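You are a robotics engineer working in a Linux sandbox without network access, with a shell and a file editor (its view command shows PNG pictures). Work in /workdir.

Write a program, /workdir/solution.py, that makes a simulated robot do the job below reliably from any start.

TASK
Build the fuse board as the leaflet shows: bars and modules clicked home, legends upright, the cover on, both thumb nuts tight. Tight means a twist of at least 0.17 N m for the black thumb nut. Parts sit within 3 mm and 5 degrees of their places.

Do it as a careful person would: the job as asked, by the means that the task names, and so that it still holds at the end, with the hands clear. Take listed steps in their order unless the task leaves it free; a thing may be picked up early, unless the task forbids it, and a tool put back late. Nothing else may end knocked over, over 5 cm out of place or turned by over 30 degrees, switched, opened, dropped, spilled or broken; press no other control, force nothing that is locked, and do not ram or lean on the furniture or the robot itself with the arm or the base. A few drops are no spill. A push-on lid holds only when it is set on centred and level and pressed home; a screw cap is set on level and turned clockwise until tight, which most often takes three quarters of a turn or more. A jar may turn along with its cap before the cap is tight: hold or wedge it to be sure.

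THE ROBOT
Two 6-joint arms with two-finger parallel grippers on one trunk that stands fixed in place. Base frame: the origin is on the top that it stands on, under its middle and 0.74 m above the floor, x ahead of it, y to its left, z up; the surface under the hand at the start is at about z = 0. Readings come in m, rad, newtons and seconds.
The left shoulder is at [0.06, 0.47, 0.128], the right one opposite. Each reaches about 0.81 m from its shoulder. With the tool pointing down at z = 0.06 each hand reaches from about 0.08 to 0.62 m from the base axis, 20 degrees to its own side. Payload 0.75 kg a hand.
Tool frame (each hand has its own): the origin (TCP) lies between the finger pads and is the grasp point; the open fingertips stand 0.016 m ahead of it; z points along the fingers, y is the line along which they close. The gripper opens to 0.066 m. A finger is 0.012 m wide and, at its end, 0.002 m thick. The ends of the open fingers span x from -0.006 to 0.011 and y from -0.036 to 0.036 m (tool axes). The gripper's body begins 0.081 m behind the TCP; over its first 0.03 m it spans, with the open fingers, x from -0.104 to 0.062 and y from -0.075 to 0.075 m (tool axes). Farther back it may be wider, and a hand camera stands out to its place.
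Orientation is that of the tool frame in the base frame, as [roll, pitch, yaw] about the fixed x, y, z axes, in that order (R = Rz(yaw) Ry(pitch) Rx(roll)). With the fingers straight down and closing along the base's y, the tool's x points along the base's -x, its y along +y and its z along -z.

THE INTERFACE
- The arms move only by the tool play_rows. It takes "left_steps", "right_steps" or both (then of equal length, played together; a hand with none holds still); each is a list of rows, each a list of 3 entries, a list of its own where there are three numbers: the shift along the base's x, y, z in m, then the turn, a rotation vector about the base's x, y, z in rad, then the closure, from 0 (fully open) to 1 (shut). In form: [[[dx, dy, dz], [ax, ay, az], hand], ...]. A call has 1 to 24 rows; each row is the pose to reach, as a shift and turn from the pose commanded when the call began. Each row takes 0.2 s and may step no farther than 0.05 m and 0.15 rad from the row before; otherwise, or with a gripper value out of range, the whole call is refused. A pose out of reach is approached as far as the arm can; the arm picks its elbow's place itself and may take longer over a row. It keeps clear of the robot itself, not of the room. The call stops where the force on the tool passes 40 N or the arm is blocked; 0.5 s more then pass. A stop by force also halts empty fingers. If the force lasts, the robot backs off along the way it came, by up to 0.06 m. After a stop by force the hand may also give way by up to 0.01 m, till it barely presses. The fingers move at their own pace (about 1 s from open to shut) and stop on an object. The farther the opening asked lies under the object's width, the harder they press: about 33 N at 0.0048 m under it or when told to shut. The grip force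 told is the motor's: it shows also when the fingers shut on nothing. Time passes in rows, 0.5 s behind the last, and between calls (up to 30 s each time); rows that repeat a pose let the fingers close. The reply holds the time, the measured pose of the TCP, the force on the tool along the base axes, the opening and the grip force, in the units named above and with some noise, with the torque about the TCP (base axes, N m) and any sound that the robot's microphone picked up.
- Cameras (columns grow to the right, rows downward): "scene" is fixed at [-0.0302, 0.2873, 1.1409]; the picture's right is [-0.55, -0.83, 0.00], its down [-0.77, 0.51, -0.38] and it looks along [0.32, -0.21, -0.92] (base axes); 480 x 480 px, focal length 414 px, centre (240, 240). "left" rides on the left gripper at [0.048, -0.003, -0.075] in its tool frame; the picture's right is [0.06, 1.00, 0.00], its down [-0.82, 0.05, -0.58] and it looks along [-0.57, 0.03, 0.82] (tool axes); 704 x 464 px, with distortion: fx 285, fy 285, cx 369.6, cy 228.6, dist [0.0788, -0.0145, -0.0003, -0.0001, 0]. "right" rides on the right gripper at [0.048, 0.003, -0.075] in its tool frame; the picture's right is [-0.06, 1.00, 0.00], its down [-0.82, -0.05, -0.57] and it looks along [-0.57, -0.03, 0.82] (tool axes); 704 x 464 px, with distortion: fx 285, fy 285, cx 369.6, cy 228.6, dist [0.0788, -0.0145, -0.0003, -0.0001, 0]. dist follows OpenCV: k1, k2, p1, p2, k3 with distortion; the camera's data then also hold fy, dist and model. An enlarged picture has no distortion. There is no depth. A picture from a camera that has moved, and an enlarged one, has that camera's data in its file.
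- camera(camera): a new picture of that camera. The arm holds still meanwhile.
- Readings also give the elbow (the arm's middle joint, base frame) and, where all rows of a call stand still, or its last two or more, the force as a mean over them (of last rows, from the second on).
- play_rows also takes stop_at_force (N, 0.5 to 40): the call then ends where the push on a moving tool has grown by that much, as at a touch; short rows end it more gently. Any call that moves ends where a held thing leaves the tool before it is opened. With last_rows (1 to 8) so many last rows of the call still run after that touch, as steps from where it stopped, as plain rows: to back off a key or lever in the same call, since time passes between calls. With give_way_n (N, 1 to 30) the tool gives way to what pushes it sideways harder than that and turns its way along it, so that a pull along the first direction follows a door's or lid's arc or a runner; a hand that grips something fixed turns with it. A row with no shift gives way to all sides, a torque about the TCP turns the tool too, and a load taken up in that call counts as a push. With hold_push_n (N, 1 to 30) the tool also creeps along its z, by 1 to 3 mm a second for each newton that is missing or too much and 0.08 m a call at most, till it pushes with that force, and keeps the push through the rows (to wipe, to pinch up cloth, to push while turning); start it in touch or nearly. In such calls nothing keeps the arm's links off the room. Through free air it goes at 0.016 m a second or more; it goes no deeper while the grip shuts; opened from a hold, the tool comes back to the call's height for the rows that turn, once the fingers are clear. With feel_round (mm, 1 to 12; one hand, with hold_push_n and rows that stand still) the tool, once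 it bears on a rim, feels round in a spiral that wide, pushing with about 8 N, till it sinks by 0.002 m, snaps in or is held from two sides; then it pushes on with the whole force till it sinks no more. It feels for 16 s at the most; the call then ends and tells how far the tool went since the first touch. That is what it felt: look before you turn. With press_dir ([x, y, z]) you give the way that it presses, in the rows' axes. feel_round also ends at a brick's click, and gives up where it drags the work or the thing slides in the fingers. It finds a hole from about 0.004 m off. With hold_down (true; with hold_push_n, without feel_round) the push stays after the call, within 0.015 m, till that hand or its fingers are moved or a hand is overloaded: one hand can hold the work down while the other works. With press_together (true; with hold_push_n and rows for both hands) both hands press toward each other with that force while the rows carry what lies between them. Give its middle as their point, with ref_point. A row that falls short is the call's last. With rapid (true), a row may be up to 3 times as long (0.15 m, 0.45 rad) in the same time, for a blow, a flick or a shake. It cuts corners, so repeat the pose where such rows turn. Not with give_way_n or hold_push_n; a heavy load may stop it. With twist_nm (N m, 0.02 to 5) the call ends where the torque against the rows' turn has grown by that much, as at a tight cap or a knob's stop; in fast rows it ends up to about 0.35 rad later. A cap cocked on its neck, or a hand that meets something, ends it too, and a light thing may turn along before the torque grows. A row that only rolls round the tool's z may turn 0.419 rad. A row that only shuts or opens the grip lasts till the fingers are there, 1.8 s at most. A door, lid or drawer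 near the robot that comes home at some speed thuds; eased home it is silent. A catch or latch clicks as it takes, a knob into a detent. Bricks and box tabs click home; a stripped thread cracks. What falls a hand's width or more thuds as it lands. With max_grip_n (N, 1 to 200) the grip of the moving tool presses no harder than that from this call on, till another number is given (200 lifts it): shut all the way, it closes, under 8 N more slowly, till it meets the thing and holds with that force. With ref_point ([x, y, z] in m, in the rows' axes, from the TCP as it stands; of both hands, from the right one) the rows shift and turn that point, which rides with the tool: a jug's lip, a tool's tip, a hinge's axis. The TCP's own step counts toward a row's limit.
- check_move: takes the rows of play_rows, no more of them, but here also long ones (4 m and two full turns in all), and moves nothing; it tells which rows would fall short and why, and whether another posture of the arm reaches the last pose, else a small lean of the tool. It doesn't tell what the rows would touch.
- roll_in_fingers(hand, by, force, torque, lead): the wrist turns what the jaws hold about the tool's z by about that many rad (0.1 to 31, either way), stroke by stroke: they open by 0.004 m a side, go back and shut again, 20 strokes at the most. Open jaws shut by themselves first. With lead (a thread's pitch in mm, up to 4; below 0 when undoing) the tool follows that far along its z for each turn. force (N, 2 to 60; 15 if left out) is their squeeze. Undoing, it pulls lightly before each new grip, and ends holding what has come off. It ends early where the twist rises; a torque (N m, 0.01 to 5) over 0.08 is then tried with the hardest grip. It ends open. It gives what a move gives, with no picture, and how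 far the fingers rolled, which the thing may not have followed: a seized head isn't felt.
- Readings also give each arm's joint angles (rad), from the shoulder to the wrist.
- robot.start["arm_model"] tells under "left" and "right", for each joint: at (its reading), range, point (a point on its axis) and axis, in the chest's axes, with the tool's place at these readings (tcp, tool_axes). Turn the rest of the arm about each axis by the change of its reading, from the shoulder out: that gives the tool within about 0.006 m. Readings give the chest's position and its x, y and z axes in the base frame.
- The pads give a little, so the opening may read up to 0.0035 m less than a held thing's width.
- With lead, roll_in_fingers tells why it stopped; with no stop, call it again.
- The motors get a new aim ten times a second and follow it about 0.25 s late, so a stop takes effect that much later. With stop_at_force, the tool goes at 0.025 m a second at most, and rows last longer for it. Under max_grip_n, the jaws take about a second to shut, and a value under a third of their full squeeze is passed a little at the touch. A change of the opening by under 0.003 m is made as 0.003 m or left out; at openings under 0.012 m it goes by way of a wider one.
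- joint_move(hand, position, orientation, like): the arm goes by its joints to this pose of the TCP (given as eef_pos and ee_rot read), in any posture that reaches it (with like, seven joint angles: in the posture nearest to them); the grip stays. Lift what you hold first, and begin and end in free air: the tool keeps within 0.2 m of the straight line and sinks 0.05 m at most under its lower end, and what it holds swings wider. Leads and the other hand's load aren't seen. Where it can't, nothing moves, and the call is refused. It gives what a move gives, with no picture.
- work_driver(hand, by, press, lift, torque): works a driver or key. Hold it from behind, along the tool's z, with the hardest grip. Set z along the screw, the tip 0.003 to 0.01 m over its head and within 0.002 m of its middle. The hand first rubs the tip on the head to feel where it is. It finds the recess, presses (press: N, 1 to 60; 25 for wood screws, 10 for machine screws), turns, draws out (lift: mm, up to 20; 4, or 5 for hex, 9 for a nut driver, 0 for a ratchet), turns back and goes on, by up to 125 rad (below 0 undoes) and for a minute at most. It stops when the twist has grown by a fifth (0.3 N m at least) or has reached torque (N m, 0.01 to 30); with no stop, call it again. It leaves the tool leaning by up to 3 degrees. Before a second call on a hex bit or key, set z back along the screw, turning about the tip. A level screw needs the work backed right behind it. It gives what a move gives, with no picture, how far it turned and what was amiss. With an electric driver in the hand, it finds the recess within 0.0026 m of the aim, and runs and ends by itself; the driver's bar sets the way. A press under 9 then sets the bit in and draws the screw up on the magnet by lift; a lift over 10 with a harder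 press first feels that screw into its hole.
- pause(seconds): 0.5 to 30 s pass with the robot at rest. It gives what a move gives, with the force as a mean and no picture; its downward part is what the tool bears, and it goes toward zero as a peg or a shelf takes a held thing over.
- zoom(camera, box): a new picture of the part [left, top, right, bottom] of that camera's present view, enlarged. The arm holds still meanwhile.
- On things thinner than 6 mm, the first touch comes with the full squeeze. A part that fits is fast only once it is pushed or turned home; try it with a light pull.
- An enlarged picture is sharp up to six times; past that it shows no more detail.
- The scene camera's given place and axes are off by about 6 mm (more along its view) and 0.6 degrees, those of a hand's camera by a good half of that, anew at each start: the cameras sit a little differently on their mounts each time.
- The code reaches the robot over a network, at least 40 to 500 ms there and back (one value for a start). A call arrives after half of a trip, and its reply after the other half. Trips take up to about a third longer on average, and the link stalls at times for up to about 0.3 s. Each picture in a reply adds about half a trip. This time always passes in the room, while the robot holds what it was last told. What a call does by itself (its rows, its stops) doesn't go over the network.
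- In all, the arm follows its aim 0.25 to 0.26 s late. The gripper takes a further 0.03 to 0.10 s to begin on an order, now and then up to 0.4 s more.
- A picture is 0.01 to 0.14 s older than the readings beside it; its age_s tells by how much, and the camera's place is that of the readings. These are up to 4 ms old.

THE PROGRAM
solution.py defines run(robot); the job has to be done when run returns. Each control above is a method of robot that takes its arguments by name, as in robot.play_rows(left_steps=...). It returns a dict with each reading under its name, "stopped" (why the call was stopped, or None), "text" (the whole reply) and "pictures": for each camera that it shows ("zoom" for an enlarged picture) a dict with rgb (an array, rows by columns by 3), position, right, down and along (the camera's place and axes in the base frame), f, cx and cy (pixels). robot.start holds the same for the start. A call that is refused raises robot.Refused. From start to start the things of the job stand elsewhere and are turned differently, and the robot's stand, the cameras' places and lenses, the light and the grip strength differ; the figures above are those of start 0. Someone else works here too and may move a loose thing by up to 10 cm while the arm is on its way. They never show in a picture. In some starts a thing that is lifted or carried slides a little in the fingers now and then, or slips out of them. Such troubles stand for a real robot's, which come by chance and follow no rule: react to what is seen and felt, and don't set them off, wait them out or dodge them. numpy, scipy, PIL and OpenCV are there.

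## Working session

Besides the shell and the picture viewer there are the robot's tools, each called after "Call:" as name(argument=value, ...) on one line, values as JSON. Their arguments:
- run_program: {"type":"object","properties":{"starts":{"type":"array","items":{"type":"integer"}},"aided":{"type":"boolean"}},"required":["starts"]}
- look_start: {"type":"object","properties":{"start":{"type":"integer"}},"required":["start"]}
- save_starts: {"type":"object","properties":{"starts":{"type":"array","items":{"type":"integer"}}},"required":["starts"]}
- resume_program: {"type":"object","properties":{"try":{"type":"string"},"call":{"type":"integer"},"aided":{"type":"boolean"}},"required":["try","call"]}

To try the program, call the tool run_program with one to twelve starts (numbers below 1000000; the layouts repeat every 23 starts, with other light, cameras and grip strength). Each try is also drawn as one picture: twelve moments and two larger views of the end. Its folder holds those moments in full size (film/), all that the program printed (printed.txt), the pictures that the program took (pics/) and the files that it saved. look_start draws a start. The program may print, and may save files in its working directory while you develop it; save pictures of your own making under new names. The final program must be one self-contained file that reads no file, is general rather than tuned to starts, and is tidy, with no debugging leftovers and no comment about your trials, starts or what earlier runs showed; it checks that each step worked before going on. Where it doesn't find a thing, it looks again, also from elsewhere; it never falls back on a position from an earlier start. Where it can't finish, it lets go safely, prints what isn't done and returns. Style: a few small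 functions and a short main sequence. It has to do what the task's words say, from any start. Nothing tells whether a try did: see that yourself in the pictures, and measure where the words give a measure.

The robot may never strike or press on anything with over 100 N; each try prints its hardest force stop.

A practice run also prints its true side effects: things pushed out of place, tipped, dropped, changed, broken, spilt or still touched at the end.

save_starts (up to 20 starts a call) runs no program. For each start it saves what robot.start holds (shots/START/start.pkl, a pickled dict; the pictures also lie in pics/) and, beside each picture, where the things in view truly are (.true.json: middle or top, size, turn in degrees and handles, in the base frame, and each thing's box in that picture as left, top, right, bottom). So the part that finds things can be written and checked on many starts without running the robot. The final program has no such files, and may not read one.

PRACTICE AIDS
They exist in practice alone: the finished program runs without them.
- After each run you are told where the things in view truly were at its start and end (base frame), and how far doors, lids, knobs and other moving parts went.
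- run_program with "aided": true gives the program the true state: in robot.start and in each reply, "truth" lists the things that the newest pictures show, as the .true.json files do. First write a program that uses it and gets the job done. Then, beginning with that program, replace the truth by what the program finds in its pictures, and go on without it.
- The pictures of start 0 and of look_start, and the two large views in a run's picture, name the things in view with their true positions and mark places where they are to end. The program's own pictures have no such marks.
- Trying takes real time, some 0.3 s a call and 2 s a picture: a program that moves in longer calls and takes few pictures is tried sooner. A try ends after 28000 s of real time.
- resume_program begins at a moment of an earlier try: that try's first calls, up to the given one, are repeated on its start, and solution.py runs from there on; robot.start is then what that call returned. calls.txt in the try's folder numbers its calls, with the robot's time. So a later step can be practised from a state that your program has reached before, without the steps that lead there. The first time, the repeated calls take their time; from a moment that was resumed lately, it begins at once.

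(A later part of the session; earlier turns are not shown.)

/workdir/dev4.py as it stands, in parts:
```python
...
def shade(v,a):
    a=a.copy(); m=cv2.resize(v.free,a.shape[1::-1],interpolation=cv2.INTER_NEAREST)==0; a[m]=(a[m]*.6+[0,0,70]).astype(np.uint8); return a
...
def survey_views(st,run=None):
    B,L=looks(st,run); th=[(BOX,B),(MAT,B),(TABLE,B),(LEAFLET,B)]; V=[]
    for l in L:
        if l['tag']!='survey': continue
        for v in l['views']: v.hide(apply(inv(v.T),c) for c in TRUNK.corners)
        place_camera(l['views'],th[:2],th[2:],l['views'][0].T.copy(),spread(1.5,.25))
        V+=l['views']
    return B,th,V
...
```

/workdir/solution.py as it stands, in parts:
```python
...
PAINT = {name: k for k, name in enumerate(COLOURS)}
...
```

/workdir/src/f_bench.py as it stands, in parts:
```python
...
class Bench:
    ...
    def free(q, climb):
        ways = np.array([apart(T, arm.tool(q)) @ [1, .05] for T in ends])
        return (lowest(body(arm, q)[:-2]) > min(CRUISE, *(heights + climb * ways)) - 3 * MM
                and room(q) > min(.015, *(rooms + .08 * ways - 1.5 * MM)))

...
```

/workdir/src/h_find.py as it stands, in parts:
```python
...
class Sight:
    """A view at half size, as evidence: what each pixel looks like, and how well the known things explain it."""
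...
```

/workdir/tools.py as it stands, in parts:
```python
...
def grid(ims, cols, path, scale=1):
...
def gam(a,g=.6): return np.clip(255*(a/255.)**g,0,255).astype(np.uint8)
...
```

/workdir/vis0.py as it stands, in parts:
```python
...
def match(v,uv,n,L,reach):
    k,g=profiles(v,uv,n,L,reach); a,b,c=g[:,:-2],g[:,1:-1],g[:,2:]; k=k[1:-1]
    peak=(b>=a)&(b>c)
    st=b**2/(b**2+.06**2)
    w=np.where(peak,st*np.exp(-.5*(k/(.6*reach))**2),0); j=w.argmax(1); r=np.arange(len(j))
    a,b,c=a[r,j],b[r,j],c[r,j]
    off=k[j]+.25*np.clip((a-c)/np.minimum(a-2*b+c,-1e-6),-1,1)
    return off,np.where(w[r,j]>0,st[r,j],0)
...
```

```bash
cd /workdir && cat src/f_bench.py src/g_look.py src/h_find.py x_survey.py dev4.py t27.py build.sh
```

```text
# ---------------------------------------------------------------- the bench, and ways through it

MAT_TOP, CRUISE = .009, .105


class Bench:
    """Both arms, the box and the parts that have been found."""

    def __init__(self, robot):
        self.arms, self.box, self.parts = [Arm(robot, "left"), Arm(robot, "right")], None, []

    def other(self, arm):
        return self.arms[arm is self.arms[0]]

    def things(self, but=()):
        """Shape and pose of all that rests on the bench."""
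        fixed = [] if self.box is None else [(shape, self.box) for shape in (BOX, MAT, TABLE, LEAFLET)]
        but = [*but, *(arm.held for arm in self.arms)]
        return fixed + [(part.kind.shape, part.T) for part in self.parts if part not in but]


def hand(T, opening):
    return [(fingers(round(opening / MM), .6), T), (PALM, T)]


def load(arm, T):
    return [(arm.held.kind.shape, T @ inv(arm.grip))] if arm.held else []


def limbs(arm, q):
    base = arm.frames(q, arm.error)[0] @ arm.shoulder
    return [(shape, base @ T) for shape, T in zip(ARM_LINKS, links(q))]


def body(arm, q):
    """Shape and pose of the hand, of what it holds and of the arm's links."""
    T = arm.tool(q)
    return hand(T, arm.opening) + load(arm, T) + limbs(arm, q)


def trunk(arm):
    return [(TRUNK, arm.frames(arm.q, arm.error)[0])]


def clearance(some, others, enough=.02):
    """The narrowest gap between two lists of things; wider gaps than enough are not measured."""
    for (a, A), (b, B) in itertools.product(some, others):
        T = inv(B) @ A
        middle, half = apply(T, a.middle), abs(T[:3, :3]) @ (a.high - a.low) / 2
        if (abs(middle - b.middle) < half + (b.high - b.low) / 2 + enough).all():
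            for shape, points in ((b, apply(T, a.frame)), (a, apply(inv(T), b.frame))):
                points = points[(abs(points - shape.middle) < (shape.high - shape.low) / 2 + max(enough, 0)).all(1)]
                enough = shape.outside(points).min(initial=enough)
    return enough


def lowest(things):
    return min(apply(T, shape.frame)[:, 2].min() for shape, T in things)


def between(arm, stops, shift, turn):
    """Joint readings from stop to stop, so close that the tool moves by about this shift or turn."""
    path = []
    for a, b in zip(stops, stops[1:]):
        poses = [arm.told(a + (b - a) * t) for t in np.linspace(0, 1, 9)]
        n = int(8 * max(max(apart(A, B) / [shift, turn]) for A, B in zip(poses, poses[1:]))) + 1
        path += [a + (b - a) * (k + 1) / n for k in range(n)]
    return path


def route(bench, arm, start, goal):
    """Stops of a free way from start to goal: wide of everything, and high up except near its ends."""
    obstacles = bench.things() + body(bench.other(arm), bench.other(arm).q)
    ends = [arm.tool(q) for q in (start, goal)]
    heights = np.array([lowest(body(arm, q)[:-2]) for q in (start, goal)])

    def room(q):
        things = body(arm, q)
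        return min(clearance(things, obstacles), clearance(things[:-2], trunk(arm)))

    def free(q, climb):
        ways = np.array([apart(T, arm.tool(q)) @ [1, .05] for T in ends])
        return (lowest(body(arm, q)[:-2]) > min(CRUISE, *(heights + climb * ways)) - 3 * MM
                and room(q) > min(.015, *(rooms + .08 * ways - 1.5 * MM)))

    rooms, rng = np.array([room(start), room(goal)]), np.random.default_rng(0)
    for attempt in range(150):
        vias = []
        for T, height in zip(ends, heights) if attempt else ():
            wild = min(attempt - 1, 30) / 30
            shift = Z * max(0, CRUISE + .015 - height) + wild * rng.uniform([-.12, -.12, -.03], [.06, .12, .1])
            vias.append(arm.solve(moved(T, np.r_[shift, wild * rng.normal(0, .2, 3)])))
        if all(q is not None for q in vias):
            path = between(arm, [start, *vias, goal], .015, .08)
            if all(free(path[k], .7 * (attempt < 100)) for k in rng.permutation(len(path))):
                return [start, *vias, goal]
    raise Setback(f"no free way for the {arm.side} arm")


def travel(bench, arm, goal, settle=0):
    arm.sync()
    path = between(arm, route(bench, arm, arm.q, goal), .04, .12)
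    arm.move(path + path[-1:], settle)


def park(bench, arm):
    """Takes the arm out of the other's way."""
    goal = arm.solve(pose([.28, .92 * arm.shoulder[1, 3], .3], rot(Y * np.pi)))
    if abs(goal - arm.q).max() > .1:
        travel(bench, arm, goal)


# ---------------------------------------------------------------- looking

SIGHT_LINE = rot(-Y * 13 * DEG)


def snap(arm, points):
    """A wide picture, and an enlarged one of the points (or of the space before the fingers); poses in the tool frame."""
    wide = View(arm.robot.camera(camera=arm.side)["pictures"][arm.side])
    wide.T = arm.mount
    uv = np.array([[200, 10], [540, 220]]) if points is None else wide.project(apply(inv(arm.tool()), points))
    size = np.array(wide.free.shape[::-1])
    low, high = uv.min(0).clip(0, size), uv.max(0).clip(0, size)
    half = size / 2 * np.clip(max((high - low + 30) / size), .2, .8)
    middle = np.clip((low + high) / 2, half, size - half)
    box = np.r_[middle - half, middle + half].astype(int).tolist()
    near = View(arm.robot.zoom(camera=arm.side, box=box)["pictures"]["zoom"])
    near.T = arm.mount
    return [wide, near]


def place_views(bench, arm, views):
    """Gives the views their pose on the bench, and masks the robot in them."""
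    other = bench.other(arm)
    robot = [(fingers(round(arm.opening / MM), 1.2), arm.tool()), *hand(other.tool(), other.opening),
             *limbs(other, other.q), *trunk(arm)]
    for view in views:
        view.T = arm.tool() @ arm.mount
        view.hide(apply(inv(view.T) @ T, corners) for shape, T in robot for corners in shape.corners)
    return views


def calibrate(bench, arm, views):
    """Corrects the views, and the arm's errors, by where the box and the mat are seen."""
    doubt = arm.expect()
    things = place_views(bench, arm, views) and bench.things()
    carried = [thing for a in bench.arms for thing in load(a, a.tool())]
    T, doubt, share = place_camera(views, things[:2], things[2:] + carried, arm.tool(), doubt)
    if share > .25:
        arm.learn(T, doubt)
    for view in views:
        view.T = arm.tool() @ arm.mount
    return share


def look(bench, arm, points=None):
    views = snap(arm, points)
    calibrate(bench, arm, views)
    return views


def find_camera(arm, views):
    """Puts the camera where the open fingertips in its pictures say that it sits on the hand."""
    T, _, share = fit(views, [(FINGERTIPS, np.eye(4))], [], np.eye(4), spread(3, .01), rounds=4)
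    if share > .2:
        arm.mount = inv(T) @ arm.mount


def viewpoint(bench, arm, point, distance, slant=(0, 0), rolls=range(-180, 180, 20)):
    """Joint readings at which the camera sees the point from this far, slanted from above as near as it can be."""
    found, toward = [], (arm.shoulder[:3, 3] - point) * [1, 1, 0]
    for lean, roll in itertools.product((0, .15, .3, .5, .8), rolls):
        back = np.r_[slant, 1] + lean * toward / np.linalg.norm(toward)
        back /= np.linalg.norm(back)
        R = rot(np.cross(Z, back) / np.sinc(np.arccos(back[2]) / np.pi)) @ rot(Z * roll * DEG) @ rot(Y * np.pi) @ SIGHT_LINE.T
        q = arm.solve(pose(point + distance * back - R @ arm.mount[:3, 3], R))
        if q is not None:
            found.append((6 * lean + abs(q - arm.q).max(), q))
    for _, q in sorted(found, key=lambda f: f[0]):
        things = body(arm, q)
        if min(clearance(things, bench.things()), clearance(things[:-2], trunk(arm))) > .019:
            return q
    raise Setback(f"the {arm.side} arm finds no place to look from")


# ---------------------------------------------------------------- finding things

TOLERANCE = [.14, .04, .021] + np.linalg.norm(TINTS[:, 1:], axis=1, keepdims=True) * [0, .16, .13]
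CELL = 4 * MM


class Part:
    def __init__(self, kind, T):
        self.kind, self.T, self.seated = kind, T, False


def misfit(tints, paints=slice(None)):
    """How far each tint is from each paint, lit or shaded."""
    d = abs(tints[..., None, :] - TINTS[paints].astype(np.float32)) - np.float32([.36, 0, 0])
    return ((d.clip(0) / TOLERANCE[paints].astype(np.float32)) ** 2).sum(-1)


class Sight:
    """A view at half size, as evidence: what each pixel looks like, and how well the known things explain it."""

    def __init__(self, view, things):
        self.view, self.free = view, view.free[:-1:2, ::2] > 0
        self.size, self.free = np.array(self.free.shape[::-1]), self.free.ravel()
        uv = np.mgrid[:self.size[1], :self.size[0]][::-1].reshape(2, -1).T * 2 + .5
        image = cv2.resize(view.image[:2 * self.size[1]], self.size, interpolation=cv2.INTER_AREA)
        self.rays, tints = view.rays(uv), (np.log(image.reshape(-1, 3) - 6) @ TO_TINT).astype(np.float32)
        ground = view.T[:3, 3] + self.rays * (view.T[2, 3] - .02) / np.maximum(-self.rays[:, 2:], .01)
        self.free &= (abs(ground[:, :2] - [.35, .03]) < [.33, .58]).all(1)
        self.far, self.paint, _ = cast(view.T[:3, 3], self.rays, things)
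        self.match = 1 / (1 + (misfit(tints - self.white(tints)) / 5) ** 2)
        self.match[:, PAINT["unknown"]] = self.match[:, PAINT["mat"]:PAINT["wood"] + 1].max(1)
        self.add([])

    def add(self, things):
        far, paint, _ = cast(self.view.T[:3, 3], self.rays, things)
        self.paint, self.far = np.where(far < self.far, paint, self.paint), np.minimum(far, self.far)
        self.explained = self.match[np.arange(len(self.paint)), self.paint]

    def hints(self, kind, size):
        """How much each pixel hints at the middle of an unknown patch of the kind's colour; wide patches count for less."""
        hint = ((self.match[:, kind.key] - self.explained).clip(0) ** 2 * self.free).reshape(self.size[::-1])
        pixel = self.view.T[2, 3] / self.view.f * 2
        middle, around = (cv2.blur(hint, (int(k * size / pixel) + 1,) * 2) for k in (1, 5))
        return (middle ** 3 * pixel ** 2 / (around + .01)).ravel()

    def white(self, tints):
        """The tint of white here: that which makes most of the view white, mat or wood, best where it should be."""
        some = np.random.default_rng(0).choice(len(tints), 500, p=(self.free + 1e-6) / (self.free + 1e-6).sum())
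        tints, paint = tints[some], self.paint[some]
        guesses = np.vstack([(tints[:120, None] - TINTS[:3]).reshape(-1, 3), [4.8, .1, .03]]).astype(np.float32)
        guesses = guesses[(abs(guesses[:, 1:] - [.1, .03]) < [.3, .08]).all(1)]
        d = (((tints - guesses[:, None])[:, :, None] - TINTS[:3]) ** 2 / (TOLERANCE[:3] + [.15, 0, 0]) ** 2).sum(-1)
        votes = (np.where(np.arange(3) == paint[:, None], 1, .5) / (1 + d / 2)).max(2).sum(1)
        return guesses[np.argsort(-votes)[:5]].mean(0)


def likeness(sights, kind, poses, count):
    """For each pose: the area that a part there would explain anew, and the share of it that has the right colour."""
    shape = kind.shape
    P, normals, paint, area = surface(shape, count)
    sums, classes = np.zeros((4, len(poses), 2)), np.c_[np.ones(len(P)), paint == kind.key].astype(np.float32)
    for sight in sights:
        view = sight.view
        T = (inv(view.T) @ poses).astype(np.float32)
        uv = view.pixels(T[:, :3, :3] @ shape.middle + T[:, :3, 3])
        margin = view.f * shape.radius / np.maximum(T[:, 2, 3:], .01)
        near = np.flatnonzero((abs(uv - sight.size) < sight.size + margin).all(1))
        C = (T[near, :3, :3] @ P.T.astype(np.float32) + T[near, :3, 3:]).transpose(0, 2, 1)
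        u, v = np.clip(view.pixels(C) / 2 + .25, 0, sight.size - 1).astype(int).transpose(2, 0, 1)
        cells, far = v * sight.size[0] + u, np.linalg.norm(C, axis=2)
        eyes = -np.einsum("nij,ni->nj", T[near, :3, :3], T[near, :3, 3])
        facing = np.maximum(eyes @ normals.T - (P * normals).sum(1), 0) / far
        shown = facing * (sight.free[cells] & (sight.far[cells] > far - 3 * MM))
        sums[:, near] += np.array([shown * sight.match[cells, paint], shown * sight.explained[cells], shown,
                                   shown / (facing.sum(1, keepdims=True) + 1e-9)]) @ classes
    match, explained, seen, views = sums
    right = match / (seen + 1e-6)
    return (match - explained)[:, 0] * area / (views[:, 0] + .7) * right[:, 1], right.min(1)


def height_map(things):
    """The height of the highest thing over each cell of the bench, with its walls drawn in by a cell."""
    xy, eye = np.mgrid[0:.7:CELL, -.7:.7:CELL].transpose(1, 2, 0), np.array([.35, 0, 60])
    rays = np.c_[xy.reshape(-1, 2), np.zeros(xy[..., 0].size)] - eye
    rays /= np.linalg.norm(rays, axis=1, keepdims=True)
    heights = (eye[2] + cast(eye, rays, things)[0] * rays[:, 2]).clip(0).reshape(xy.shape[:2])
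    return cv2.erode(heights, np.ones((2, 2)))


def grounded(poses, shape, heights):
    """The poses, raised or lowered till the shape rests on the height map."""
    P = (poses[:, :3, :3] @ surface(shape, 200)[0].T + poses[:, :3, 3:]).transpose(1, 0, 2)
    i, j = (np.clip((P[k] + .7 * k) / CELL + .5, 0, heights.shape[k] - 1).astype(int) for k in (0, 1))
    poses[:, 2, 3] += (heights[i, j] - P[2]).max(1)
    return poses


def guesses(sights, kind, rests, heights, rng, count=8000):
    """Resting poses that lay the kind's telling colour on patches of that colour which nothing explains."""
    P, _, paint, _ = surface(kind.shape, 1000)
    P = P[paint == kind.key]
    hints = np.cumsum(np.concatenate([sight.hints(kind, 2 * np.median(P.std(0))) for sight in sights]))
    pixels = np.searchsorted(hints, rng.uniform(0, hints[-1], count))
    rays = np.vstack([s.rays for s in sights])[pixels]
    eyes = np.repeat([s.view.T[:3, 3] for s in sights], [len(s.rays) for s in sights], axis=0)[pixels]
    poses = np.tile(np.eye(4), (count, 1, 1))
    poses[:, :3, :3] = Rotation.from_rotvec(rng.uniform(0, 2 * np.pi, (count, 1)) * Z).as_matrix() @ rng.choice(rests, count)
    marks = P.mean(0) + (rng.choice(P, count) - P.mean(0)) * rng.random((count, 1))
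    marks = np.einsum("nij,nj->ni", poses[:, :3, :3], marks)
    z = MAT_TOP + marks[:, 2] - (poses[:, 2, :3] @ kind.shape.frame[::5].T).min(1)
    poses[:, :3, 3] = eyes + rays * ((z - eyes[:, 2]) / rays[:, 2].clip(max=-.2))[:, None] - marks
    return grounded(poses, kind.shape, heights)


def distinct(poses, scores, shape, most):
    """Indices of the best poses that differ from each other."""
    middles, scores, kept = poses[:, :3, :3] @ shape.middle + poses[:, :3, 3], scores.copy(), []
    while len(kept) < most and scores.max() > 0:
        k = scores.argmax()
        far = np.linalg.norm(middles - middles[k], axis=1) / shape.radius
        alike = abs((poses[:, :3, :3] * poses[k, :3, :3]).sum(1)).min(1) > .9
        scores *= np.where(far > 1, 1, np.where(alike & (far < .3), 0, .82))
        kept.append(k)
    return kept


def candidates(sights, kind, rests, heights, rng):
    """Likely poses of a kind, by colour alone: many guesses, the best of them bettered step by step."""
    shape, poses = kind.shape, guesses(sights, kind, rests, heights, rng)
    scores = likeness(sights, kind, poses, 200)[0]
    for most, size in ((120, 1), (90, .8), (60, .6), (40, .4), (30, .3), (24, .2)):
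        kept = distinct(poses, scores, shape, most)
        if not kept:
            return []
        poses = np.repeat(poses[kept], 1200 // most, axis=0)
        steps = rng.normal(0, size, (len(poses), 6)) * np.r_[[shape.radius / 7] * 3, .2, .2, .2]
        steps[(rng.random(len(poses)) < .7) | (shape.radius > .1), 3:5] = 0
        steps[::1200 // most] = 0
        middles = poses[:, :3, :3] @ shape.middle + poses[:, :3, 3]
        poses[:, :3, :3] = Rotation.from_rotvec(steps[:, 3:]).as_matrix() @ poses[:, :3, :3]
        poses[:, :3, 3] = middles + steps[:, :3] - poses[:, :3, :3] @ shape.middle
        scores = likeness(sights, kind, grounded(poses, shape, heights), 300)[0] * level(poses)
    return list(poses[distinct(poses, scores, shape, 8 + 4 * len(kind.seats))])


def level(poses):
    """Less than 1 for poses that lean."""
    return 1 - .5 * np.arccos(abs(poses[..., 2, :3]).max(-1).clip(0, 1))


def half_turns(shape):
    """The shape's poses when turned over or end for end within its own bounds."""
    return [pose(shape.middle, rot(axis * np.pi)) @ pose(-shape.middle) for axis in (0 * Z, Z, X, Y)]


def fit_part(views, shape, T, others, shift_mm, turn_deg):
    """The pose of one thing by its edges, and the share of them that is matched."""
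    middle = pose(apply(T, shape.middle))
    found, _, share = fit(views, [(shape, T)], others, middle, spread(shift_mm, turn_deg))
    return found @ inv(middle) @ T, share


def best_views(views, shape, T, most=3):
    """The views that show the thing largest."""
    P = apply(T, shape.frame[::7])
    worth = np.array([v.sees(v.project(P)).mean() ** 2 * v.f / np.linalg.norm(v.T[:3, 3] - P.mean(0)) for v in views])
    return [views[k] for k in np.argsort(-worth)[:most] if worth[k] > 0]


def confirm(sights, kind, T, others):
    """Fits a guessed pose by edges, and turns it end for end if that looks better; gives the share matched too."""
    views, shape = best_views([s.view for s in sights], kind.shape, T), kind.shape
    T, share = fit_part(views, shape, T, others, 2 + shape.radius / MM / 30, 6)
    poses = np.array([T @ turn for turn in half_turns(shape)])
    return poses[(likeness(sights, kind, poses, 8000)[0] * [1.001, 1, 1, 1]).argmax()], share


def choose(sights, pool, things, wanted):
    """Takes from a pool of (kind, pose) those that hold up, the most deserving first."""
    queue = [[np.inf, kind, T, None] for kind, T in pool]
    while queue:
        entry = queue.pop(np.argmax([entry[0] for entry in queue]))
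        merit, kind, T, share = entry
        gain, right = np.ravel(likeness(sights, kind, T[None], 2000))
        if kind not in wanted or right < .5 or gain < .05 * np.sort(kind.shape.high - kind.shape.low)[1:].prod():
            continue
        now = gain * level(T) * (share or .6) ** 2
        if now < .9 * merit:
            queue.append([now, kind, T, share])
        elif share is None:
            T, share = confirm(sights, kind, T, things)
            LOG(kind.name, T, share, gain, right)
            queue += [[np.inf, kind, T, share]] * int(share > .3)
        else:
            LOG("=> " + kind.name, T, share, gain, right)
            wanted.remove(kind)
            things.append((kind.shape, T))
            for sight in sights:
                sight.add(things[-1:])
            yield Part(kind, T)


def discover(views, things, wanted):
    """Looks in the views for these kinds (one entry a part), beside the known things. Gives the parts found."""
    sights, found, rng = [Sight(view, things) for view in views], [], np.random.default_rng(len(things))
    things, wanted = list(things), list(wanted)
    for turn, colours in enumerate(("white", "red yellow purple blue green orange", "shell grey", "black", None, None)):
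        kinds = [kind for kind in dict.fromkeys(wanted) if not colours or kind.key in map(PAINT.get, colours.split())]
        heights, pool = height_map(things) if kinds else None, []
        for kind in kinds:
            rests = kind.rests + (ON_X + ON_Y + UPSIDE_DOWN) * (turn == 5 and kind.shape.radius < .08)
            pool += [(kind, T) for T in candidates(sights, kind, rests, heights, rng)]
        found += choose(sights, pool, things, wanted)
    return found


import pickle, time
def run(robot):
    bench=Bench(robot); L,R=bench.arms; out=[]; t0=time.time()
    def keep(tag,arm,views,share):
        out.append(dict(tag=tag,side=arm.side,q=arm.q.copy(),error=arm.error.copy(),mount=arm.mount.copy(),share=share,views=[dict(rgb=v.rgb,f=v.f,centre=v.centre,T=v.T,free=np.packbits(v.free),shape=v.free.shape) for v in views]))
    try:
        bench.box=pose([.305,.045-(.05 if BOXSHIFT(robot) else 0),MAT_TOP],rot(-Z*np.pi/2))
        for arm in (R,L):
            park(bench,bench.other(arm))
            s=1 if arm is L else -1
            for k,(slant,d,roll) in enumerate((((0,0),.3,0),((-.3,.3*s),.25,-90*s),((.1,.3*s),.24,-150*s),((-.4,0),.24,30*s))):
                travel(bench,arm,viewpoint(bench,arm,bench.box[:3,3],d,slant,range(roll-20,roll+21,20)))
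                views=snap(arm,apply(bench.box,BOX.corners[0]))
                if k==0: find_camera(arm,views)
                before=arm.tool(); share=calibrate(bench,arm,views); keep('cal',arm,views,share)
                0 and print(arm.side,'cal',round(share,2),np.round(gap(before,arm.tool())/np.repeat([MM,DEG],3),1),robot_t(arm))
            for bx,by in (((-60,-80),(-60,130),(-330,130),(-330,-80)) if arm is L else ((190,-80),(190,130),(400,130),(400,-80))):
                travel(bench,arm,viewpoint(bench,arm,apply(bench.box,np.array([bx,by,20])*MM),.36,rolls=(-15,0,15)))
                views=snap(arm,None); before=arm.tool(); share=calibrate(bench,arm,views); keep('survey',arm,views,share)
                0 and print(arm.side,'sur',round(share,2),np.round(gap(before,arm.tool())/np.repeat([MM,DEG],3),1),robot_t(arm))
    finally:
        pickle.dump(dict(box=bench.box,looks=out),open('looks.pkl','wb')); print(time.time()-t0)
def BOXSHIFT(robot): return False
def robot_t(arm): return arm.reply['t']
from tools import *
import time
for f in sorted(glob.glob('/workdir/src/[a-y]_*.py')): exec(compile(open(f).read(),f,'exec'))
np.set_printoptions(linewidth=200,suppress=True,precision=2)
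def draw(v,things,others=[],scale=1,g=.7,crop=None,col=(255,0,255),a=None):
    if a is None: a=cv2.resize(gam(v.rgb,g),None,fx=scale,fy=scale,interpolation=cv2.INTER_CUBIC)
    if things:
        P,uv,n,L,c,*_=outline(v,things,others,9999); t=np.c_[n[:,1],-n[:,0]]*np.minimum(L,30)[:,None]*.25
        for p,q in zip(uv-t,uv+t): cv2.line(a,tuple(np.int32(((p+.5)*scale-.5)*16)),tuple(np.int32(((q+.5)*scale-.5)*16)),col,1,cv2.LINE_AA,4)
    if crop is not None: a=a[max(0,int(crop[1]*scale)):int(crop[3]*scale),max(0,int(crop[0]*scale)):int(crop[2]*scale)]
    return np.ascontiguousarray(a)
U=np.repeat([MM,DEG],3)
def mkview(d):
    v=View(dict(rgb=d['rgb'],f=d['f'],cx=d['centre'][0]+.5,cy=d['centre'][1]+.5,position=d['T'][:3,3],right=d['T'][:3,0],down=d['T'][:3,1],along=d['T'][:3,2]))
    v.free=np.unpackbits(d['free'])[:np.prod(d['shape'])].reshape(d['shape']); return v
def looks(st,run=None):
    f=sorted(glob.glob(f'/workdir/runs/{"%03d"%run if run else "*"}_start{st}/looks.pkl'))[-1]; D=pickle.load(open(f,'rb'))
    for l in D['looks']: l['views']=[mkview(d) for d in l['views']]
    return D['box'],D['looks']
def truth(st):
    out={}
    for c in ('scene','left','right'):
        for t in json.load(open(f'/workdir/shots/{st%23}/pics/000_{c}.true.json'))['things']: out[(t['name'],tuple(t['centre']))]=t
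    return list(out.values())
def shade(v,a):
    a=a.copy(); m=cv2.resize(v.free,a.shape[1::-1],interpolation=cv2.INTER_NEAREST)==0; a[m]=(a[m]*.6+[0,0,70]).astype(np.uint8); return a
VERB=True
def LOG(name,T,share,gain,right):
    if VERB: print('   %-18s'%name,(T[:3,3]*1000).round(),'up',T[2,:3].round(2),'share %.2f gain %.0f right %.2f'%(share,gain*1e6,right))
def survey_views(st,run=None):
    B,L=looks(st,run); th=[(BOX,B),(MAT,B),(TABLE,B),(LEAFLET,B)]; V=[]
    for l in L:
        if l['tag']!='survey': continue
        for v in l['views']: v.hide(apply(inv(v.T),c) for c in TRUNK.corners)
        place_camera(l['views'],th[:2],th[2:],l['views'][0].T.copy(),spread(1.5,.25))
        V+=l['views']
    return B,th,V
KN={k.name:k for k in KINDS}
TN={'slide-in grommet':'grommet','orange busbar':'busbar','fuse board cover':'cover'}
def true_upright(st,dy=.005):
    out=[]
    for t in truth(st):
        if t['tilt']<1:
            k=KN[TN.get(t['name'],t['name'])]; R=rot(Z*t['yaw']*DEG); out.append((k,pose(np.array(t['centre'])+[0,dy,0]-R@k.shape.middle,R)))
    return out
def closeup(v,shape,T,others=[],size=300,over=True,g=.6,pad=1.15):
    c=v.project(apply(T,shape.middle)); r=pad*shape.radius*v.f/np.linalg.norm(v.T[:3,3]-apply(T,shape.middle)); s=size/2/r
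    A=np.array([[s,0,size/2-s*c[0]],[0,s,size/2-s*c[1]]]); a=cv2.warpAffine(gam(v.rgb,g),A,(size,size),flags=cv2.INTER_CUBIC)
    if over:
        P,uv,n,L,*_=outline(v,[(shape,T)],others,9999); t=np.c_[n[:,1],-n[:,0]]*np.minimum(L,30)[:,None]*.2
        for p,q in zip(uv-t,uv+t): cv2.line(a,tuple(np.int32((p*s+A[:,2])*16)),tuple(np.int32((q*s+A[:,2])*16)),(255,0,255),1,cv2.LINE_AA,4)
    return a
from dev4 import *
import dev4,sys
out=[]
def LOG2(name,T,share,gain,right):
    if name.startswith('=>') or len(sys.argv)==2: out.append('%-21s%s up %s sh %.2f g %.0f r %.2f'%(name,(T[:3,3]*1000).round(),T[2,:3].round(1),share,gain*1e6,right))
dev4.LOG=LOG2
for st in map(int,sys.argv[1:]):
    B,th,V=survey_views(st); out.clear()
    t=time.time(); F=discover(V,th,[k for k in KINDS for s in k.seats]); print('start',st,len(F),round(time.time()-t))
    tr=[(KN[TN.get(t['name'],t['name'])],np.array(t['centre'])+[0,B[1,3]-.043,0],t) for t in truth(st)]
    acc=[o for o in out if o.startswith('=>')]
    if len(sys.argv)==2: print('\n'.join(out))
    for p,o in zip(F,acc):
        c=[(np.linalg.norm(apply(p.T,k.shape.middle)-x),t) for k,x,t in tr if k is p.kind]
        if not c: print('  ?',o); continue
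        d,t=min(c,key=lambda a:a[0]); tilt=np.degrees(np.arccos(np.clip(p.T[2,2],-1,1))); yaw=(np.degrees(np.arctan2(p.T[1,0],p.T[0,0]))-t['yaw']+180)%360-180
        if p.kind.twofold: yaw=(yaw+90)%180-90
        if d>.006 or abs(tilt-t['tilt'])>6 or (t['tilt']<1 and abs(yaw)>5): print('  BAD',o,round(d*1000),round(tilt),t['tilt'],round(yaw))
    miss=[k.name for k in KINDS if sum(p.kind is k for p in F)<len(k.seats)]
    if miss: print('  missing',miss)
    P=[(p.kind.shape,p.T) for p in F]
    grid([draw(v,P,th,g=.8) for v in V[1::2]],2,'v/a.png',.85)
    pickle.dump([(p.kind.name,p.T) for p in F],open(f'v/found{st}.pkl','wb'))
#!/bin/bash
# usage: build.sh [extra dev files...]
cd /workdir; cat src/[a-y]_*.py "$@" > solution.py; python -c "import ast;ast.parse(open('/workdir/solution.py').read())" && wc -l solution.py
```

View /workdir/start0/pics/000_scene.png

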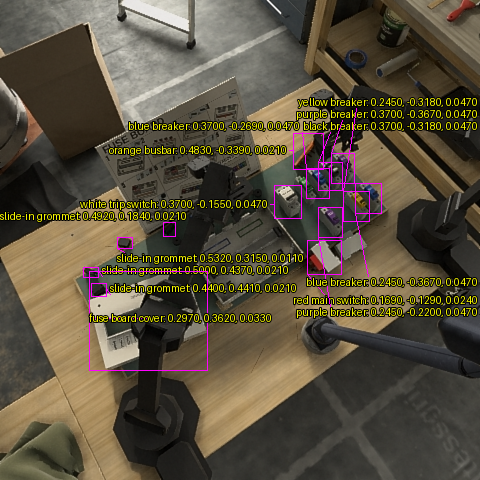

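```bash
cd /workdir && cat tools.py && sed -i 's/\* (turn == 5 and kind.shape.radius < .08)/* int(turn == 5 and kind.shape.radius < .08)/' src/h_find.py && export OMP_NUM_THREADS=1 && (python t27.py 0 4 1 > v/o1.txt 2>&1 & python t27.py 9 13 20 > v/o2.txt 2>&1; wait; cat v/o1.txt v/o2.txt)
```

```text
import pickle, json, numpy as np, cv2
from PIL import Image
def start(n): return pickle.load(open(f'/workdir/shots/{n}/start.pkl','rb'))
def grid(ims, cols, path, scale=1):
    h=max(i.shape[0] for i in ims); w=max(i.shape[1] for i in ims)
    rows=(len(ims)+cols-1)//cols
    G=np.zeros((rows*h,cols*w,3),np.uint8)
    for k,i in enumerate(ims):
        if i.ndim==2: i=np.dstack([i]*3)
        G[k//cols*h:k//cols*h+i.shape[0],k%cols*w:k%cols*w+i.shape[1]]=i
    if scale!=1: G=cv2.resize(G,None,fx=scale,fy=scale,interpolation=cv2.INTER_AREA if scale<1 else cv2.INTER_CUBIC)
    Image.fromarray(G).save(path)
import glob
def im(p): return np.array(Image.open(p).convert('RGB'))
def rd(n): return sorted(glob.glob(f'/workdir/runs/{n:03d}_*'))[0]
def pics(n): return sorted(glob.glob(rd(n)+'/pics/*.png'))
from scipy.spatial.transform import Rotation as Rot
def load(n):
    """list of (name, pic dict with rgb, state) of the pictures a run took"""
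    L=pickle.load(open(rd(n)+'/log.pkl','rb'))
    P=[p for p in pics(n) if not p.split('/')[-1].startswith('000')]
    out=[];i=0
    for l in L:
        for c,d in l['pics'].items():
            p=P[i]; i+=1; assert c in p,(c,p)
            d=dict(d); d['rgb']=im(p); d['id']=int(p.split('/')[-1][:3]); d['cam']=l['args'].get('camera'); d['kind']=c; d['state']=l['state']; d['n']=l['n']; out.append(d)
    return out
def gam(a,g=.6): return np.clip(255*(a/255.)**g,0,255).astype(np.uint8)
def lab(a,t):
    a=np.ascontiguousarray(a); cv2.putText(a,str(t),(5,25),0,.8,(255,255,0),2); return a
start 0 19 26
  ? => green breaker     [ 370. -215.    8.] up [0. 0. 1.] sh 0.60 g 698 r 0.62
  ? => grey blank        [ 129. -225.    7.] up [ 1.  -0.   0.2] sh 0.33 g 2842 r 0.89
  BAD => black breaker     [ 371. -313.    8.] up [ 0. -0.  1.] sh 0.53 g 500 r 0.60 3 2 0 180
  ? => thumb nut         [447. 190.  24.] up [-0.  0. -1.] sh 0.50 g 124 r 0.58
  BAD => grommet           [ 152. -436.   24.] up [ 0.  -0.1 -1. ] sh 0.42 g 161 r 0.79 709 174 0 -19
  BAD => grommet           [ 162. -491.    5.] up [ 0.  -1.   0.1] sh 0.51 g 47 r 0.51 759 87 0 -21
  ? => thumb nut         [150. 511.  14.] up [ 0.1  0.  -1. ] sh 0.34 g 105 r 0.64
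  BAD => grommet           [307. -70.  40.] up [ 0.2 -1.   0.1] sh 0.36 g 61 r 0.68 324 86 0 -20
  missing ['green earth bar']
start 4 19 28
  ? => green breaker     [ 370. -215.    8.] up [0. 0. 1.] sh 0.60 g 733 r 0.67
  ? => thumb nut         [434. 182.   8.] up [-0.  0.  1.] sh 0.49 g 185 r 0.70
  ? => thumb nut         [431.  -1.   8.] up [ 0. -0.  1.] sh 0.63 g 118 r 0.55
  BAD => grommet           [144. 520.   7.] up [ 0.2 -1.   0. ] sh 0.45 g 193 r 0.78 298 88 0 -25
  BAD => grommet           [ 144. -443.    7.] up [-0.2 -1.  -0. ] sh 0.47 g 136 r 0.66 744 92 0 -37
  ? => grey blank        [256. 161.  84.] up [-0.1  0.1 -1. ] sh 0.30 g 458 r 0.77
  missing ['blue neutral bar']
start 1 20 25
  ? => green breaker     [ 370. -215.    8.] up [0. 0. 1.] sh 0.54 g 646 r 0.59
  BAD => busbar            [ 448. -309.    9.] up [0. 0. 1.] sh 0.43 g 931 r 0.61 15 1 0 0
  ? => grey blank        [ 245. -264.    7.] up [-0.  0.  1.] sh 0.65 g 1501 r 0.91
  ? => thumb nut         [ 460. -112.    8.] up [-0. -0.  1.] sh 0.65 g 208 r 0.72
  ? => thumb nut         [465. 180.   8.] up [ 0. -0.  1.] sh 0.54 g 226 r 0.78
  BAD => grommet           [493. 175.  11.] up [ 0.  -0.9  0.3] sh 0.53 g 250 r 0.59 8 71 0 -1
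start 9 19 25
  BAD => purple breaker    [ 369. -366.   -5.] up [-0. -0.  1.] sh 0.34 g 445 r 0.57 14 1 0 0
  ? => grey blank        [ 245. -264.    7.] up [0. 0. 1.] sh 0.64 g 1552 r 0.94
  BAD => grommet           [527. 559.   6.] up [-0. -1. -0.] sh 0.53 g 355 r 0.81 178 92 0 11
  BAD => grommet           [581. 594.   6.] up [ 0. -1. -0.] sh 0.47 g 405 r 0.89 222 90 0 -79
  BAD => black breaker     [ 375. -318.   -6.] up [-0.  -0.1  1. ] sh 0.39 g 449 r 0.60 16 4 0 180
  BAD => grommet           [501. 544.   6.] up [-0.2 -0.9 -0.2] sh 0.56 g 216 r 0.72 157 103 0 -20
  BAD => grommet           [287. 241.  48.] up [-0.2  0.4  0.9] sh 0.53 g 247 r 0.80 159 24 0 -71
  ? => thumb nut         [475. 190.   9.] up [-0. -0.  1.] sh 0.53 g 147 r 0.64
  ? => thumb nut         [ 475. -100.    9.] up [-0. -0.  1.] sh 0.50 g 148 r 0.64
  missing ['blue neutral bar']
start 13 19 28
  ? => green breaker     [ 370. -215.    8.] up [0. 0. 1.] sh 0.59 g 631 r 0.56
  BAD => green earth bar   [444.  17.  16.] up [-0.  -1.  -0.2] sh 0.35 g 826 r 0.74 4 99 90 0
  BAD => grommet           [161. 500.   5.] up [-0.   1.   0.2] sh 0.56 g 179 r 0.72 289 81 0 -81
  ? => thumb nut         [ 455. -149.    6.] up [ 0. -0.  1.] sh 0.56 g 161 r 0.69
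  ? => thumb nut         [475. 190.   8.] up [ 0. -0.  1.] sh 0.58 g 131 r 0.59
  BAD => grommet           [431. 400.  11.] up [0.1 0.1 1. ] sh 0.44 g 161 r 0.72 4 8 0 1
  missing ['grey blank']
start 20 19 26
  ? => green breaker     [ 370. -215.    8.] up [0. 0. 1.] sh 0.60 g 853 r 0.71
  ? => thumb nut         [475. 190.   9.] up [-0.  0.  1.] sh 0.61 g 209 r 0.76
  ? => thumb nut         [ 486. -111.    8.] up [0. 0. 1.] sh 0.59 g 181 r 0.71
  BAD => grommet           [ 146. -419.   10.] up [ 0.2 -1.  -0.2] sh 0.42 g 123 r 0.57 749 99 0 82
  missing ['grey blank']
```

```bash
cd /workdir && export OMP_NUM_THREADS=1 && python t27.py 0 | cut -c1-110
```

```text
start 0 19 27
cover                [297. 367.   8.] up [ 0. -0.  1.] sh 0.56 g 32317 r 0.94
=> cover             [297. 367.   8.] up [ 0. -0.  1.] sh 0.56 g 33295 r 0.95
red main switch      [ 175. -162.   20.] up [-1.  -0.1  0.1] sh 0.31 g 1906 r 0.62
busbar               [ 492. -331.    9.] up [ 0. -0.  1.] sh 0.55 g 1055 r 0.62
yellow breaker       [ 245. -313.    8.] up [0. 0. 1.] sh 0.60 g 1055 r 0.76
=> yellow breaker    [ 245. -313.    8.] up [0. 0. 1.] sh 0.60 g 1077 r 0.77
=> busbar            [ 492. -331.    9.] up [ 0. -0.  1.] sh 0.55 g 1115 r 0.64
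purple breaker       [ 245. -215.    8.] up [-0.  0.  1.] sh 0.58 g 893 r 0.67
=> purple breaker    [ 245. -215.    8.] up [-0.  0.  1.] sh 0.58 g 1016 r 0.72
red main switch      [ 170. -163.   22.] up [1.  0.2 0. ] sh 0.40 g 892 r 0.52
red main switch      [ 155. -164.   20.] up [-1.  -0.2  0. ] sh 0.20 g 844 r 0.56
=> red main switch   [ 170. -163.   22.] up [1.  0.2 0. ] sh 0.40 g 2032 r 0.63
blue breaker         [ 370. -264.    8.] up [0. 0. 1.] sh 0.61 g 725 r 0.65
=> blue breaker      [ 370. -264.    8.] up [0. 0. 1.] sh 0.61 g 732 r 0.65
green breaker        [ 370. -215.    8.] up [0. 0. 1.] sh 0.60 g 677 r 0.62
=> green breaker     [ 370. -215.    8.] up [0. 0. 1.] sh 0.60 g 698 r 0.62
blue breaker         [ 245. -362.    8.] up [0. 0. 1.] sh 0.53 g 660 r 0.66
=> blue breaker      [ 245. -362.    8.] up [0. 0. 1.] sh 0.53 g 844 r 0.72
blue neutral bar     [474.  80.  14.] up [ 0. -1.  0.] sh 0.48 g 640 r 0.61
purple breaker       [ 370. -362.    8.] up [ 0. -0.  1.] sh 0.56 g 437 r 0.55
blue neutral bar     [474.  80.  14.] up [ 0. -1.  0.] sh 0.48 g 428 r 0.54
=> purple breaker    [ 370. -362.    8.] up [ 0. -0.  1.] sh 0.56 g 475 r 0.56
=> blue neutral bar  [474.  80.  14.] up [ 0. -1.  0.] sh 0.48 g 657 r 0.61
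grey blank           [ 129. -225.    7.] up [ 1.  -0.   0.2] sh 0.33 g 2617 r 0.86
grey blank           [ 127. -231.   17.] up [-1.  -0.  -0.1] sh 0.07 g 2097 r 0.81
grey blank           [ 155. -252.   15.] up [ 1. -0. -0.] sh 0.11 g 2034 r 0.79
white trip switch    [ 132. -224.   18.] up [1.  0.1 0. ] sh 0.14 g 1866 r 0.77
grey blank           [ 139. -206.   21.] up [ 1.   0.1 -0. ] sh 0.08 g 1876 r 0.77
grey blank           [ 123. -220.    9.] up [1. 0. 0.] sh 0.07 g 1786 r 0.77
grey blank           [ 173. -196.   15.] up [-1. -0.  0.] sh 0.07 g 1677 r 0.73
grey blank           [ 196. -203.   16.] up [-1.  0. -0.] sh 0.06 g 1627 r 0.73
white trip switch    [ 370. -150.    8.] up [0. 0. 1.] sh 0.65 g 1488 r 0.74
=> white trip switch [ 370. -150.    8.] up [0. 0. 1.] sh 0.65 g 1676 r 0.77
=> grey blank        [ 129. -225.    7.] up [ 1.  -0.   0.2] sh 0.33 g 2842 r 0.89
black breaker        [ 371. -313.    8.] up [ 0. -0.  1.] sh 0.53 g 383 r 0.56
=> black breaker     [ 371. -313.    8.] up [ 0. -0.  1.] sh 0.53 g 500 r 0.60
grommet              [440. 447.   8.] up [ 0. -0.  1.] sh 0.42 g 201 r 0.75
grommet              [ 137. -432.    7.] up [-0.1 -1.  -0.1] sh 0.41 g 181 r 0.88
grommet              [137. 507.   6.] up [-0.   1.  -0.1] sh 0.22 g 177 r 0.84
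thumb nut            [ 150. -428.   -2.] up [-0.1 -0.   1. ] sh 0.40 g 181 r 0.89
thumb nut            [ 150. -428.   -2.] up [-0.  -0.1  1. ] sh 0.40 g 170 r 0.86
grommet              [ 151. -435.    6.] up [0.2 1.  0. ] sh 0.51 g 175 r 0.88
grommet              [139. 503.   7.] up [0.1 1.  0.1] sh 0.20 g 177 r 0.87
thumb nut            [440. 441.  23.] up [-0. -0. -1.] sh 0.20 g 167 r 0.70
thumb nut            [440. 441.  23.] up [ 0. -0. -1.] sh 0.19 g 166 r 0.69
thumb nut            [ 149. -427.   -2.] up [ 0.1 -0.   1. ] sh 0.41 g 164 r 0.85
thumb nut            [441. 445.  23.] up [-0. -0. -1.] sh 0.09 g 164 r 0.70
thumb nut            [ 150. -428.   -2.] up [ 0.  -0.1  1. ] sh 0.40 g 166 r 0.83
grommet              [ 152. -436.   24.] up [ 0.  -0.1 -1. ] sh 0.42 g 169 r 0.91
grommet              [ 154. -420.    4.] up [0.1 1.  0.1] sh 0.27 g 155 r 0.83
grommet              [147. 497.  10.] up [0.2 1.  0.2] sh 0.18 g 164 r 0.84
grommet              [439. 447.   9.] up [ 0.1 -0.   1. ] sh 0.22 g 135 r 0.64
thumb nut            [151. 511.  14.] up [-0.  0. -1.] sh 0.35 g 134 r 0.89
grommet              [143. 518.  10.] up [-0.3  0.9  0.3] sh 0.27 g 180 r 0.90
thumb nut            [150. 511.  14.] up [ 0.1  0.  -1. ] sh 0.34 g 132 r 0.76
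thumb nut            [151. 510.  15.] up [-0.  0. -1.] sh 0.33 g 133 r 0.88
thumb nut            [536. 325.  17.] up [-0.   0.2 -1. ] sh 0.16 g 133 r 0.55
thumb nut            [447. 190.  24.] up [ 0.  0. -1.] sh 0.50 g 121 r 0.58
thumb nut            [447. 190.  24.] up [-0.  0. -1.] sh 0.50 g 120 r 0.58
thumb nut            [533. 320.  15.] up [ 0.   0.1 -1. ] sh 0.13 g 120 r 0.52
grommet              [492. 189.   8.] up [-0.  0.  1.] sh 0.44 g 126 r 0.52
grommet              [429. 443.  15.] up [ 0.  1. -0.] sh 0.26 g 123 r 0.56
grommet              [433. 456.  17.] up [-0.  -1.  -0.1] sh 0.45 g 116 r 0.50
grommet              [ 137. -423.    4.] up [-0.4  0.9  0.2] sh 0.25 g 138 r 0.78
grommet              [532. 323.  -2.] up [-0.2 -0.2  1. ] sh 0.38 g 107 r 0.51
=> grommet           [440. 447.   8.] up [ 0. -0.  1.] sh 0.42 g 214 r 0.77
thumb nut            [ 418. -562.    0.] up [0.1 0.  1. ] sh 0.12 g 101 r 0.85
grommet              [297. -78.  10.] up [-0.  0.  1.] sh 0.15 g 88 r 0.55
=> thumb nut         [447. 190.  24.] up [-0.  0. -1.] sh 0.50 g 124 r 0.58
grommet              [ 162. -491.    5.] up [ 0.  -1.   0.1] sh 0.51 g 79 r 0.80
grommet              [311. -82.  11.] up [-0.  0.  1.] sh 0.20 g 78 r 0.52
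grommet              [ 421. -570.    4.] up [ 0.3 -0.9 -0. ] sh 0.23 g 75 r 0.85
=> grommet           [ 152. -436.   24.] up [ 0.  -0.1 -1. ] sh 0.42 g 161 r 0.79
grommet              [300. -65.  36.] up [ 0.2 -0.   1. ] sh 0.19 g 62 r 0.78
=> grommet           [ 162. -491.    5.] up [ 0.  -1.   0.1] sh 0.51 g 47 r 0.51
=> thumb nut         [150. 511.  14.] up [ 0.1  0.  -1. ] sh 0.34 g 105 r 0.64
grommet              [492. 189.   9.] up [-0.  0.  1.] sh 0.47 g 120 r 0.50
grommet              [532. 323.  -1.] up [-0.1 -0.2  1. ] sh 0.37 g 109 r 0.51
grommet              [304. -80.  11.] up [ 0. -0.  1.] sh 0.28 g 90 r 0.57
grommet              [297. -78.  11.] up [0. 0. 1.] sh 0.15 g 88 r 0.55
grommet              [296. -71.  33.] up [ 0.1 -0.1  1. ] sh 0.23 g 80 r 0.81
grommet              [310. -77.  11.] up [-0.   0.1  1. ] sh 0.24 g 81 r 0.53
grommet              [307. -70.  40.] up [ 0.2 -1.   0.1] sh 0.36 g 68 r 0.66
grommet              [291. -70.  39.] up [0.2 1.  0.2] sh 0.40 g 63 r 0.69
grommet              [ 339. -563.   24.] up [-0.   0.1 -1. ] sh 0.07 g 53 r 0.59
grommet              [312. -65.  46.] up [ 0.  1. -0.] sh 0.19 g 45 r 0.71
=> grommet           [307. -70.  40.] up [ 0.2 -1.   0.1] sh 0.36 g 61 r 0.68
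  ? => green breaker     [ 370. -215.    8.] up [0. 0. 1.] sh 0.60 g 698 r 0.62
  ? => grey blank        [ 129. -225.    7.] up [ 1.  -0.   0.2] sh 0.33 g 2842 r 0.89
  BAD => black breaker     [ 371. -313.    8.] up [ 0. -0.  1.] sh 0.53 g 500 r 0.60 3 2 0 180
  ? => thumb nut         [447. 190.  24.] up [-0.  0. -1.] sh 0.50 g 124 r 0.58
  BAD => grommet           [ 152. -436.   24.] up [ 0.  -0.1 -1. ] sh 0.42 g 161 r 0.79 709 174 0 -19
  BAD => grommet           [ 162. -491.    5.] up [ 0.  -1.   0.1] sh 0.51 g 47 r 0.51 759 87 0 -21
  ? => thumb nut         [150. 511.  14.] up [ 0.1  0.  -1. ] sh 0.34 g 105 r 0.64
  BAD => grommet           [307. -70.  40.] up [ 0.2 -1.   0.1] sh 0.36 g 61 r 0.68 324 86 0 -20
  missing ['green earth bar']
```

View /workdir/v/a.png

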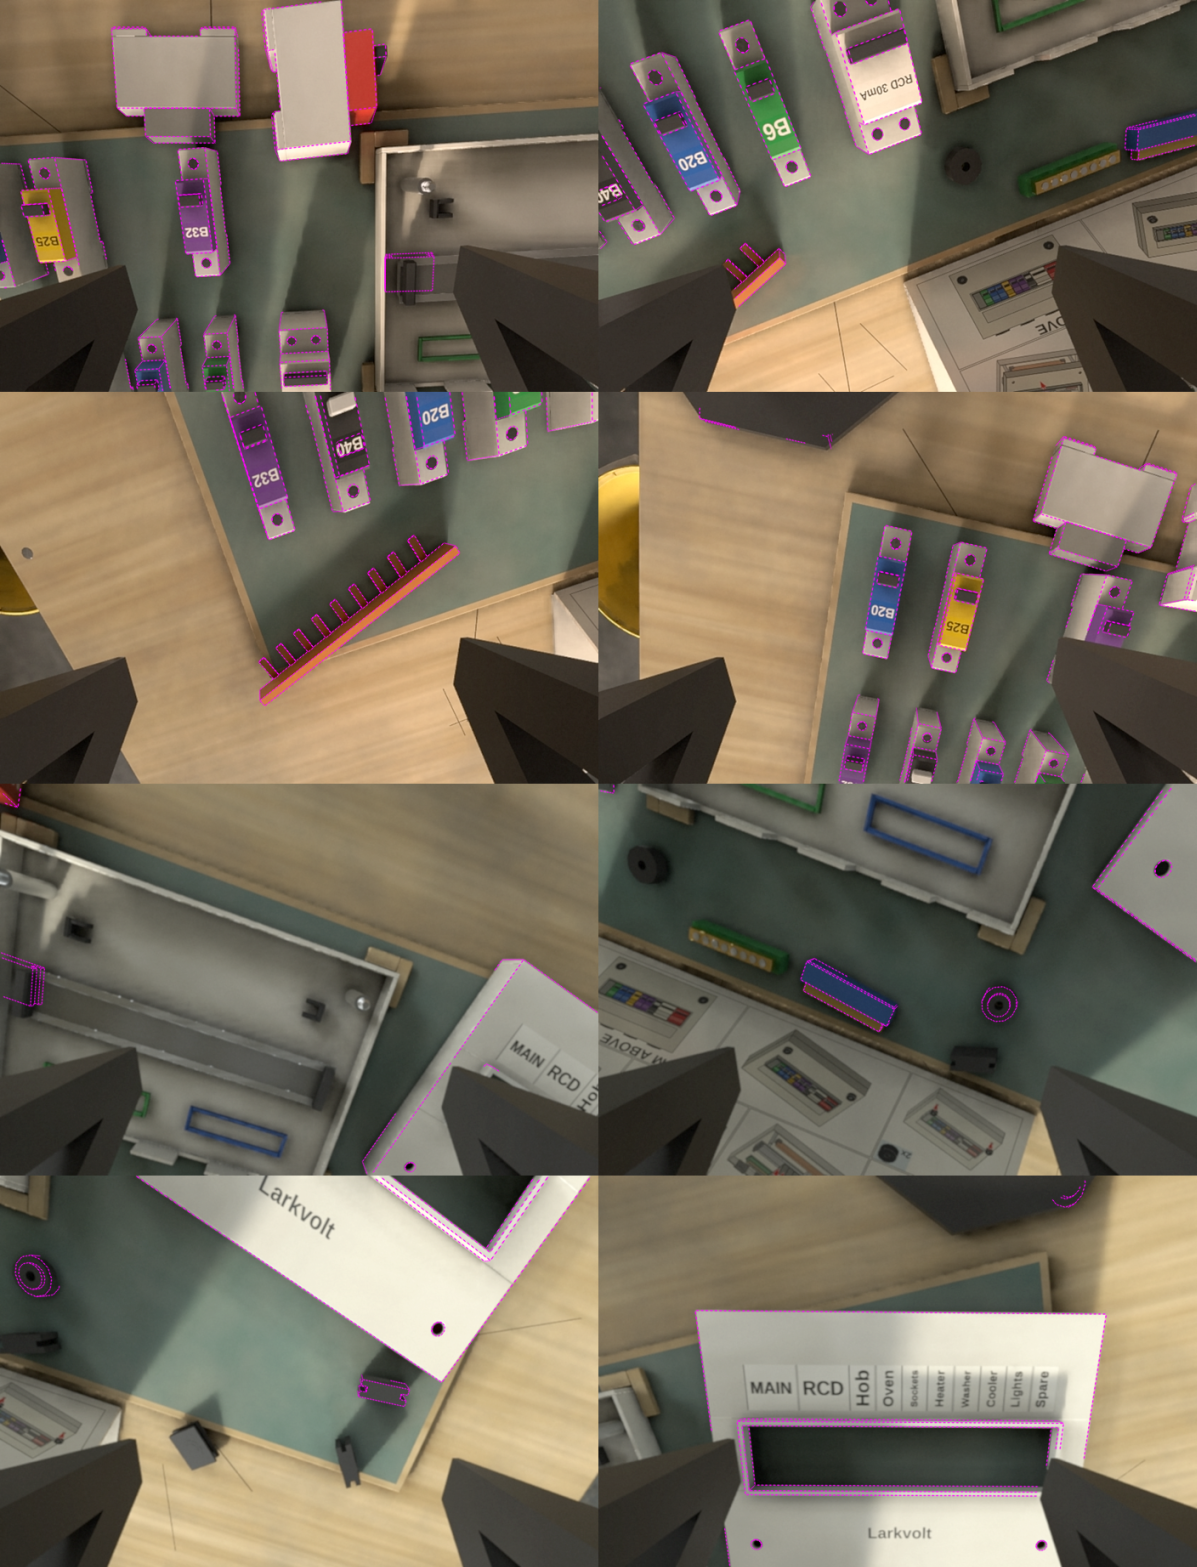

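```bash
cd /workdir && export OMP_NUM_THREADS=1 && cat > t31.py <<'E'
from dev4 import *
import sys
st=int(sys.argv[1]); B,th,V=survey_views(st)
pal=dict(white=(255,255,255),mat=(60,110,100),wood=(200,160,100),black=(0,0,0),shell=(200,200,200),blue=(0,0,255),green=(0,255,0),red=(255,0,0),yellow=(255,255,0),purple=(160,0,200),orange=(255,120,0),copper=(140,70,0),brass=(180,160,0),grey=(150,150,150),hole=(40,0,0),screw=(90,90,90),steel=(120,120,140),paper=(220,220,200),unknown=(0,0,0))
out=[]
for k in map(int,sys.argv[2:]):
    v=V[k]; s=Sight(v,th)
    m=np.dstack([s.match[:,PAINT[c]].reshape(s.size[::-1]) for c in ('black','mat','green')])
    m[~s.free.reshape(s.size[::-1])]*=.3
    out+=[shade(v,gam(v.rgb,.8)),cv2.resize((m*255).astype(np.uint8),None,fx=2,fy=2)]
grid(out,2,'v/a.png',.8)
E
python t31.py 0 3 11 13 12
```

```text
(no output)
```

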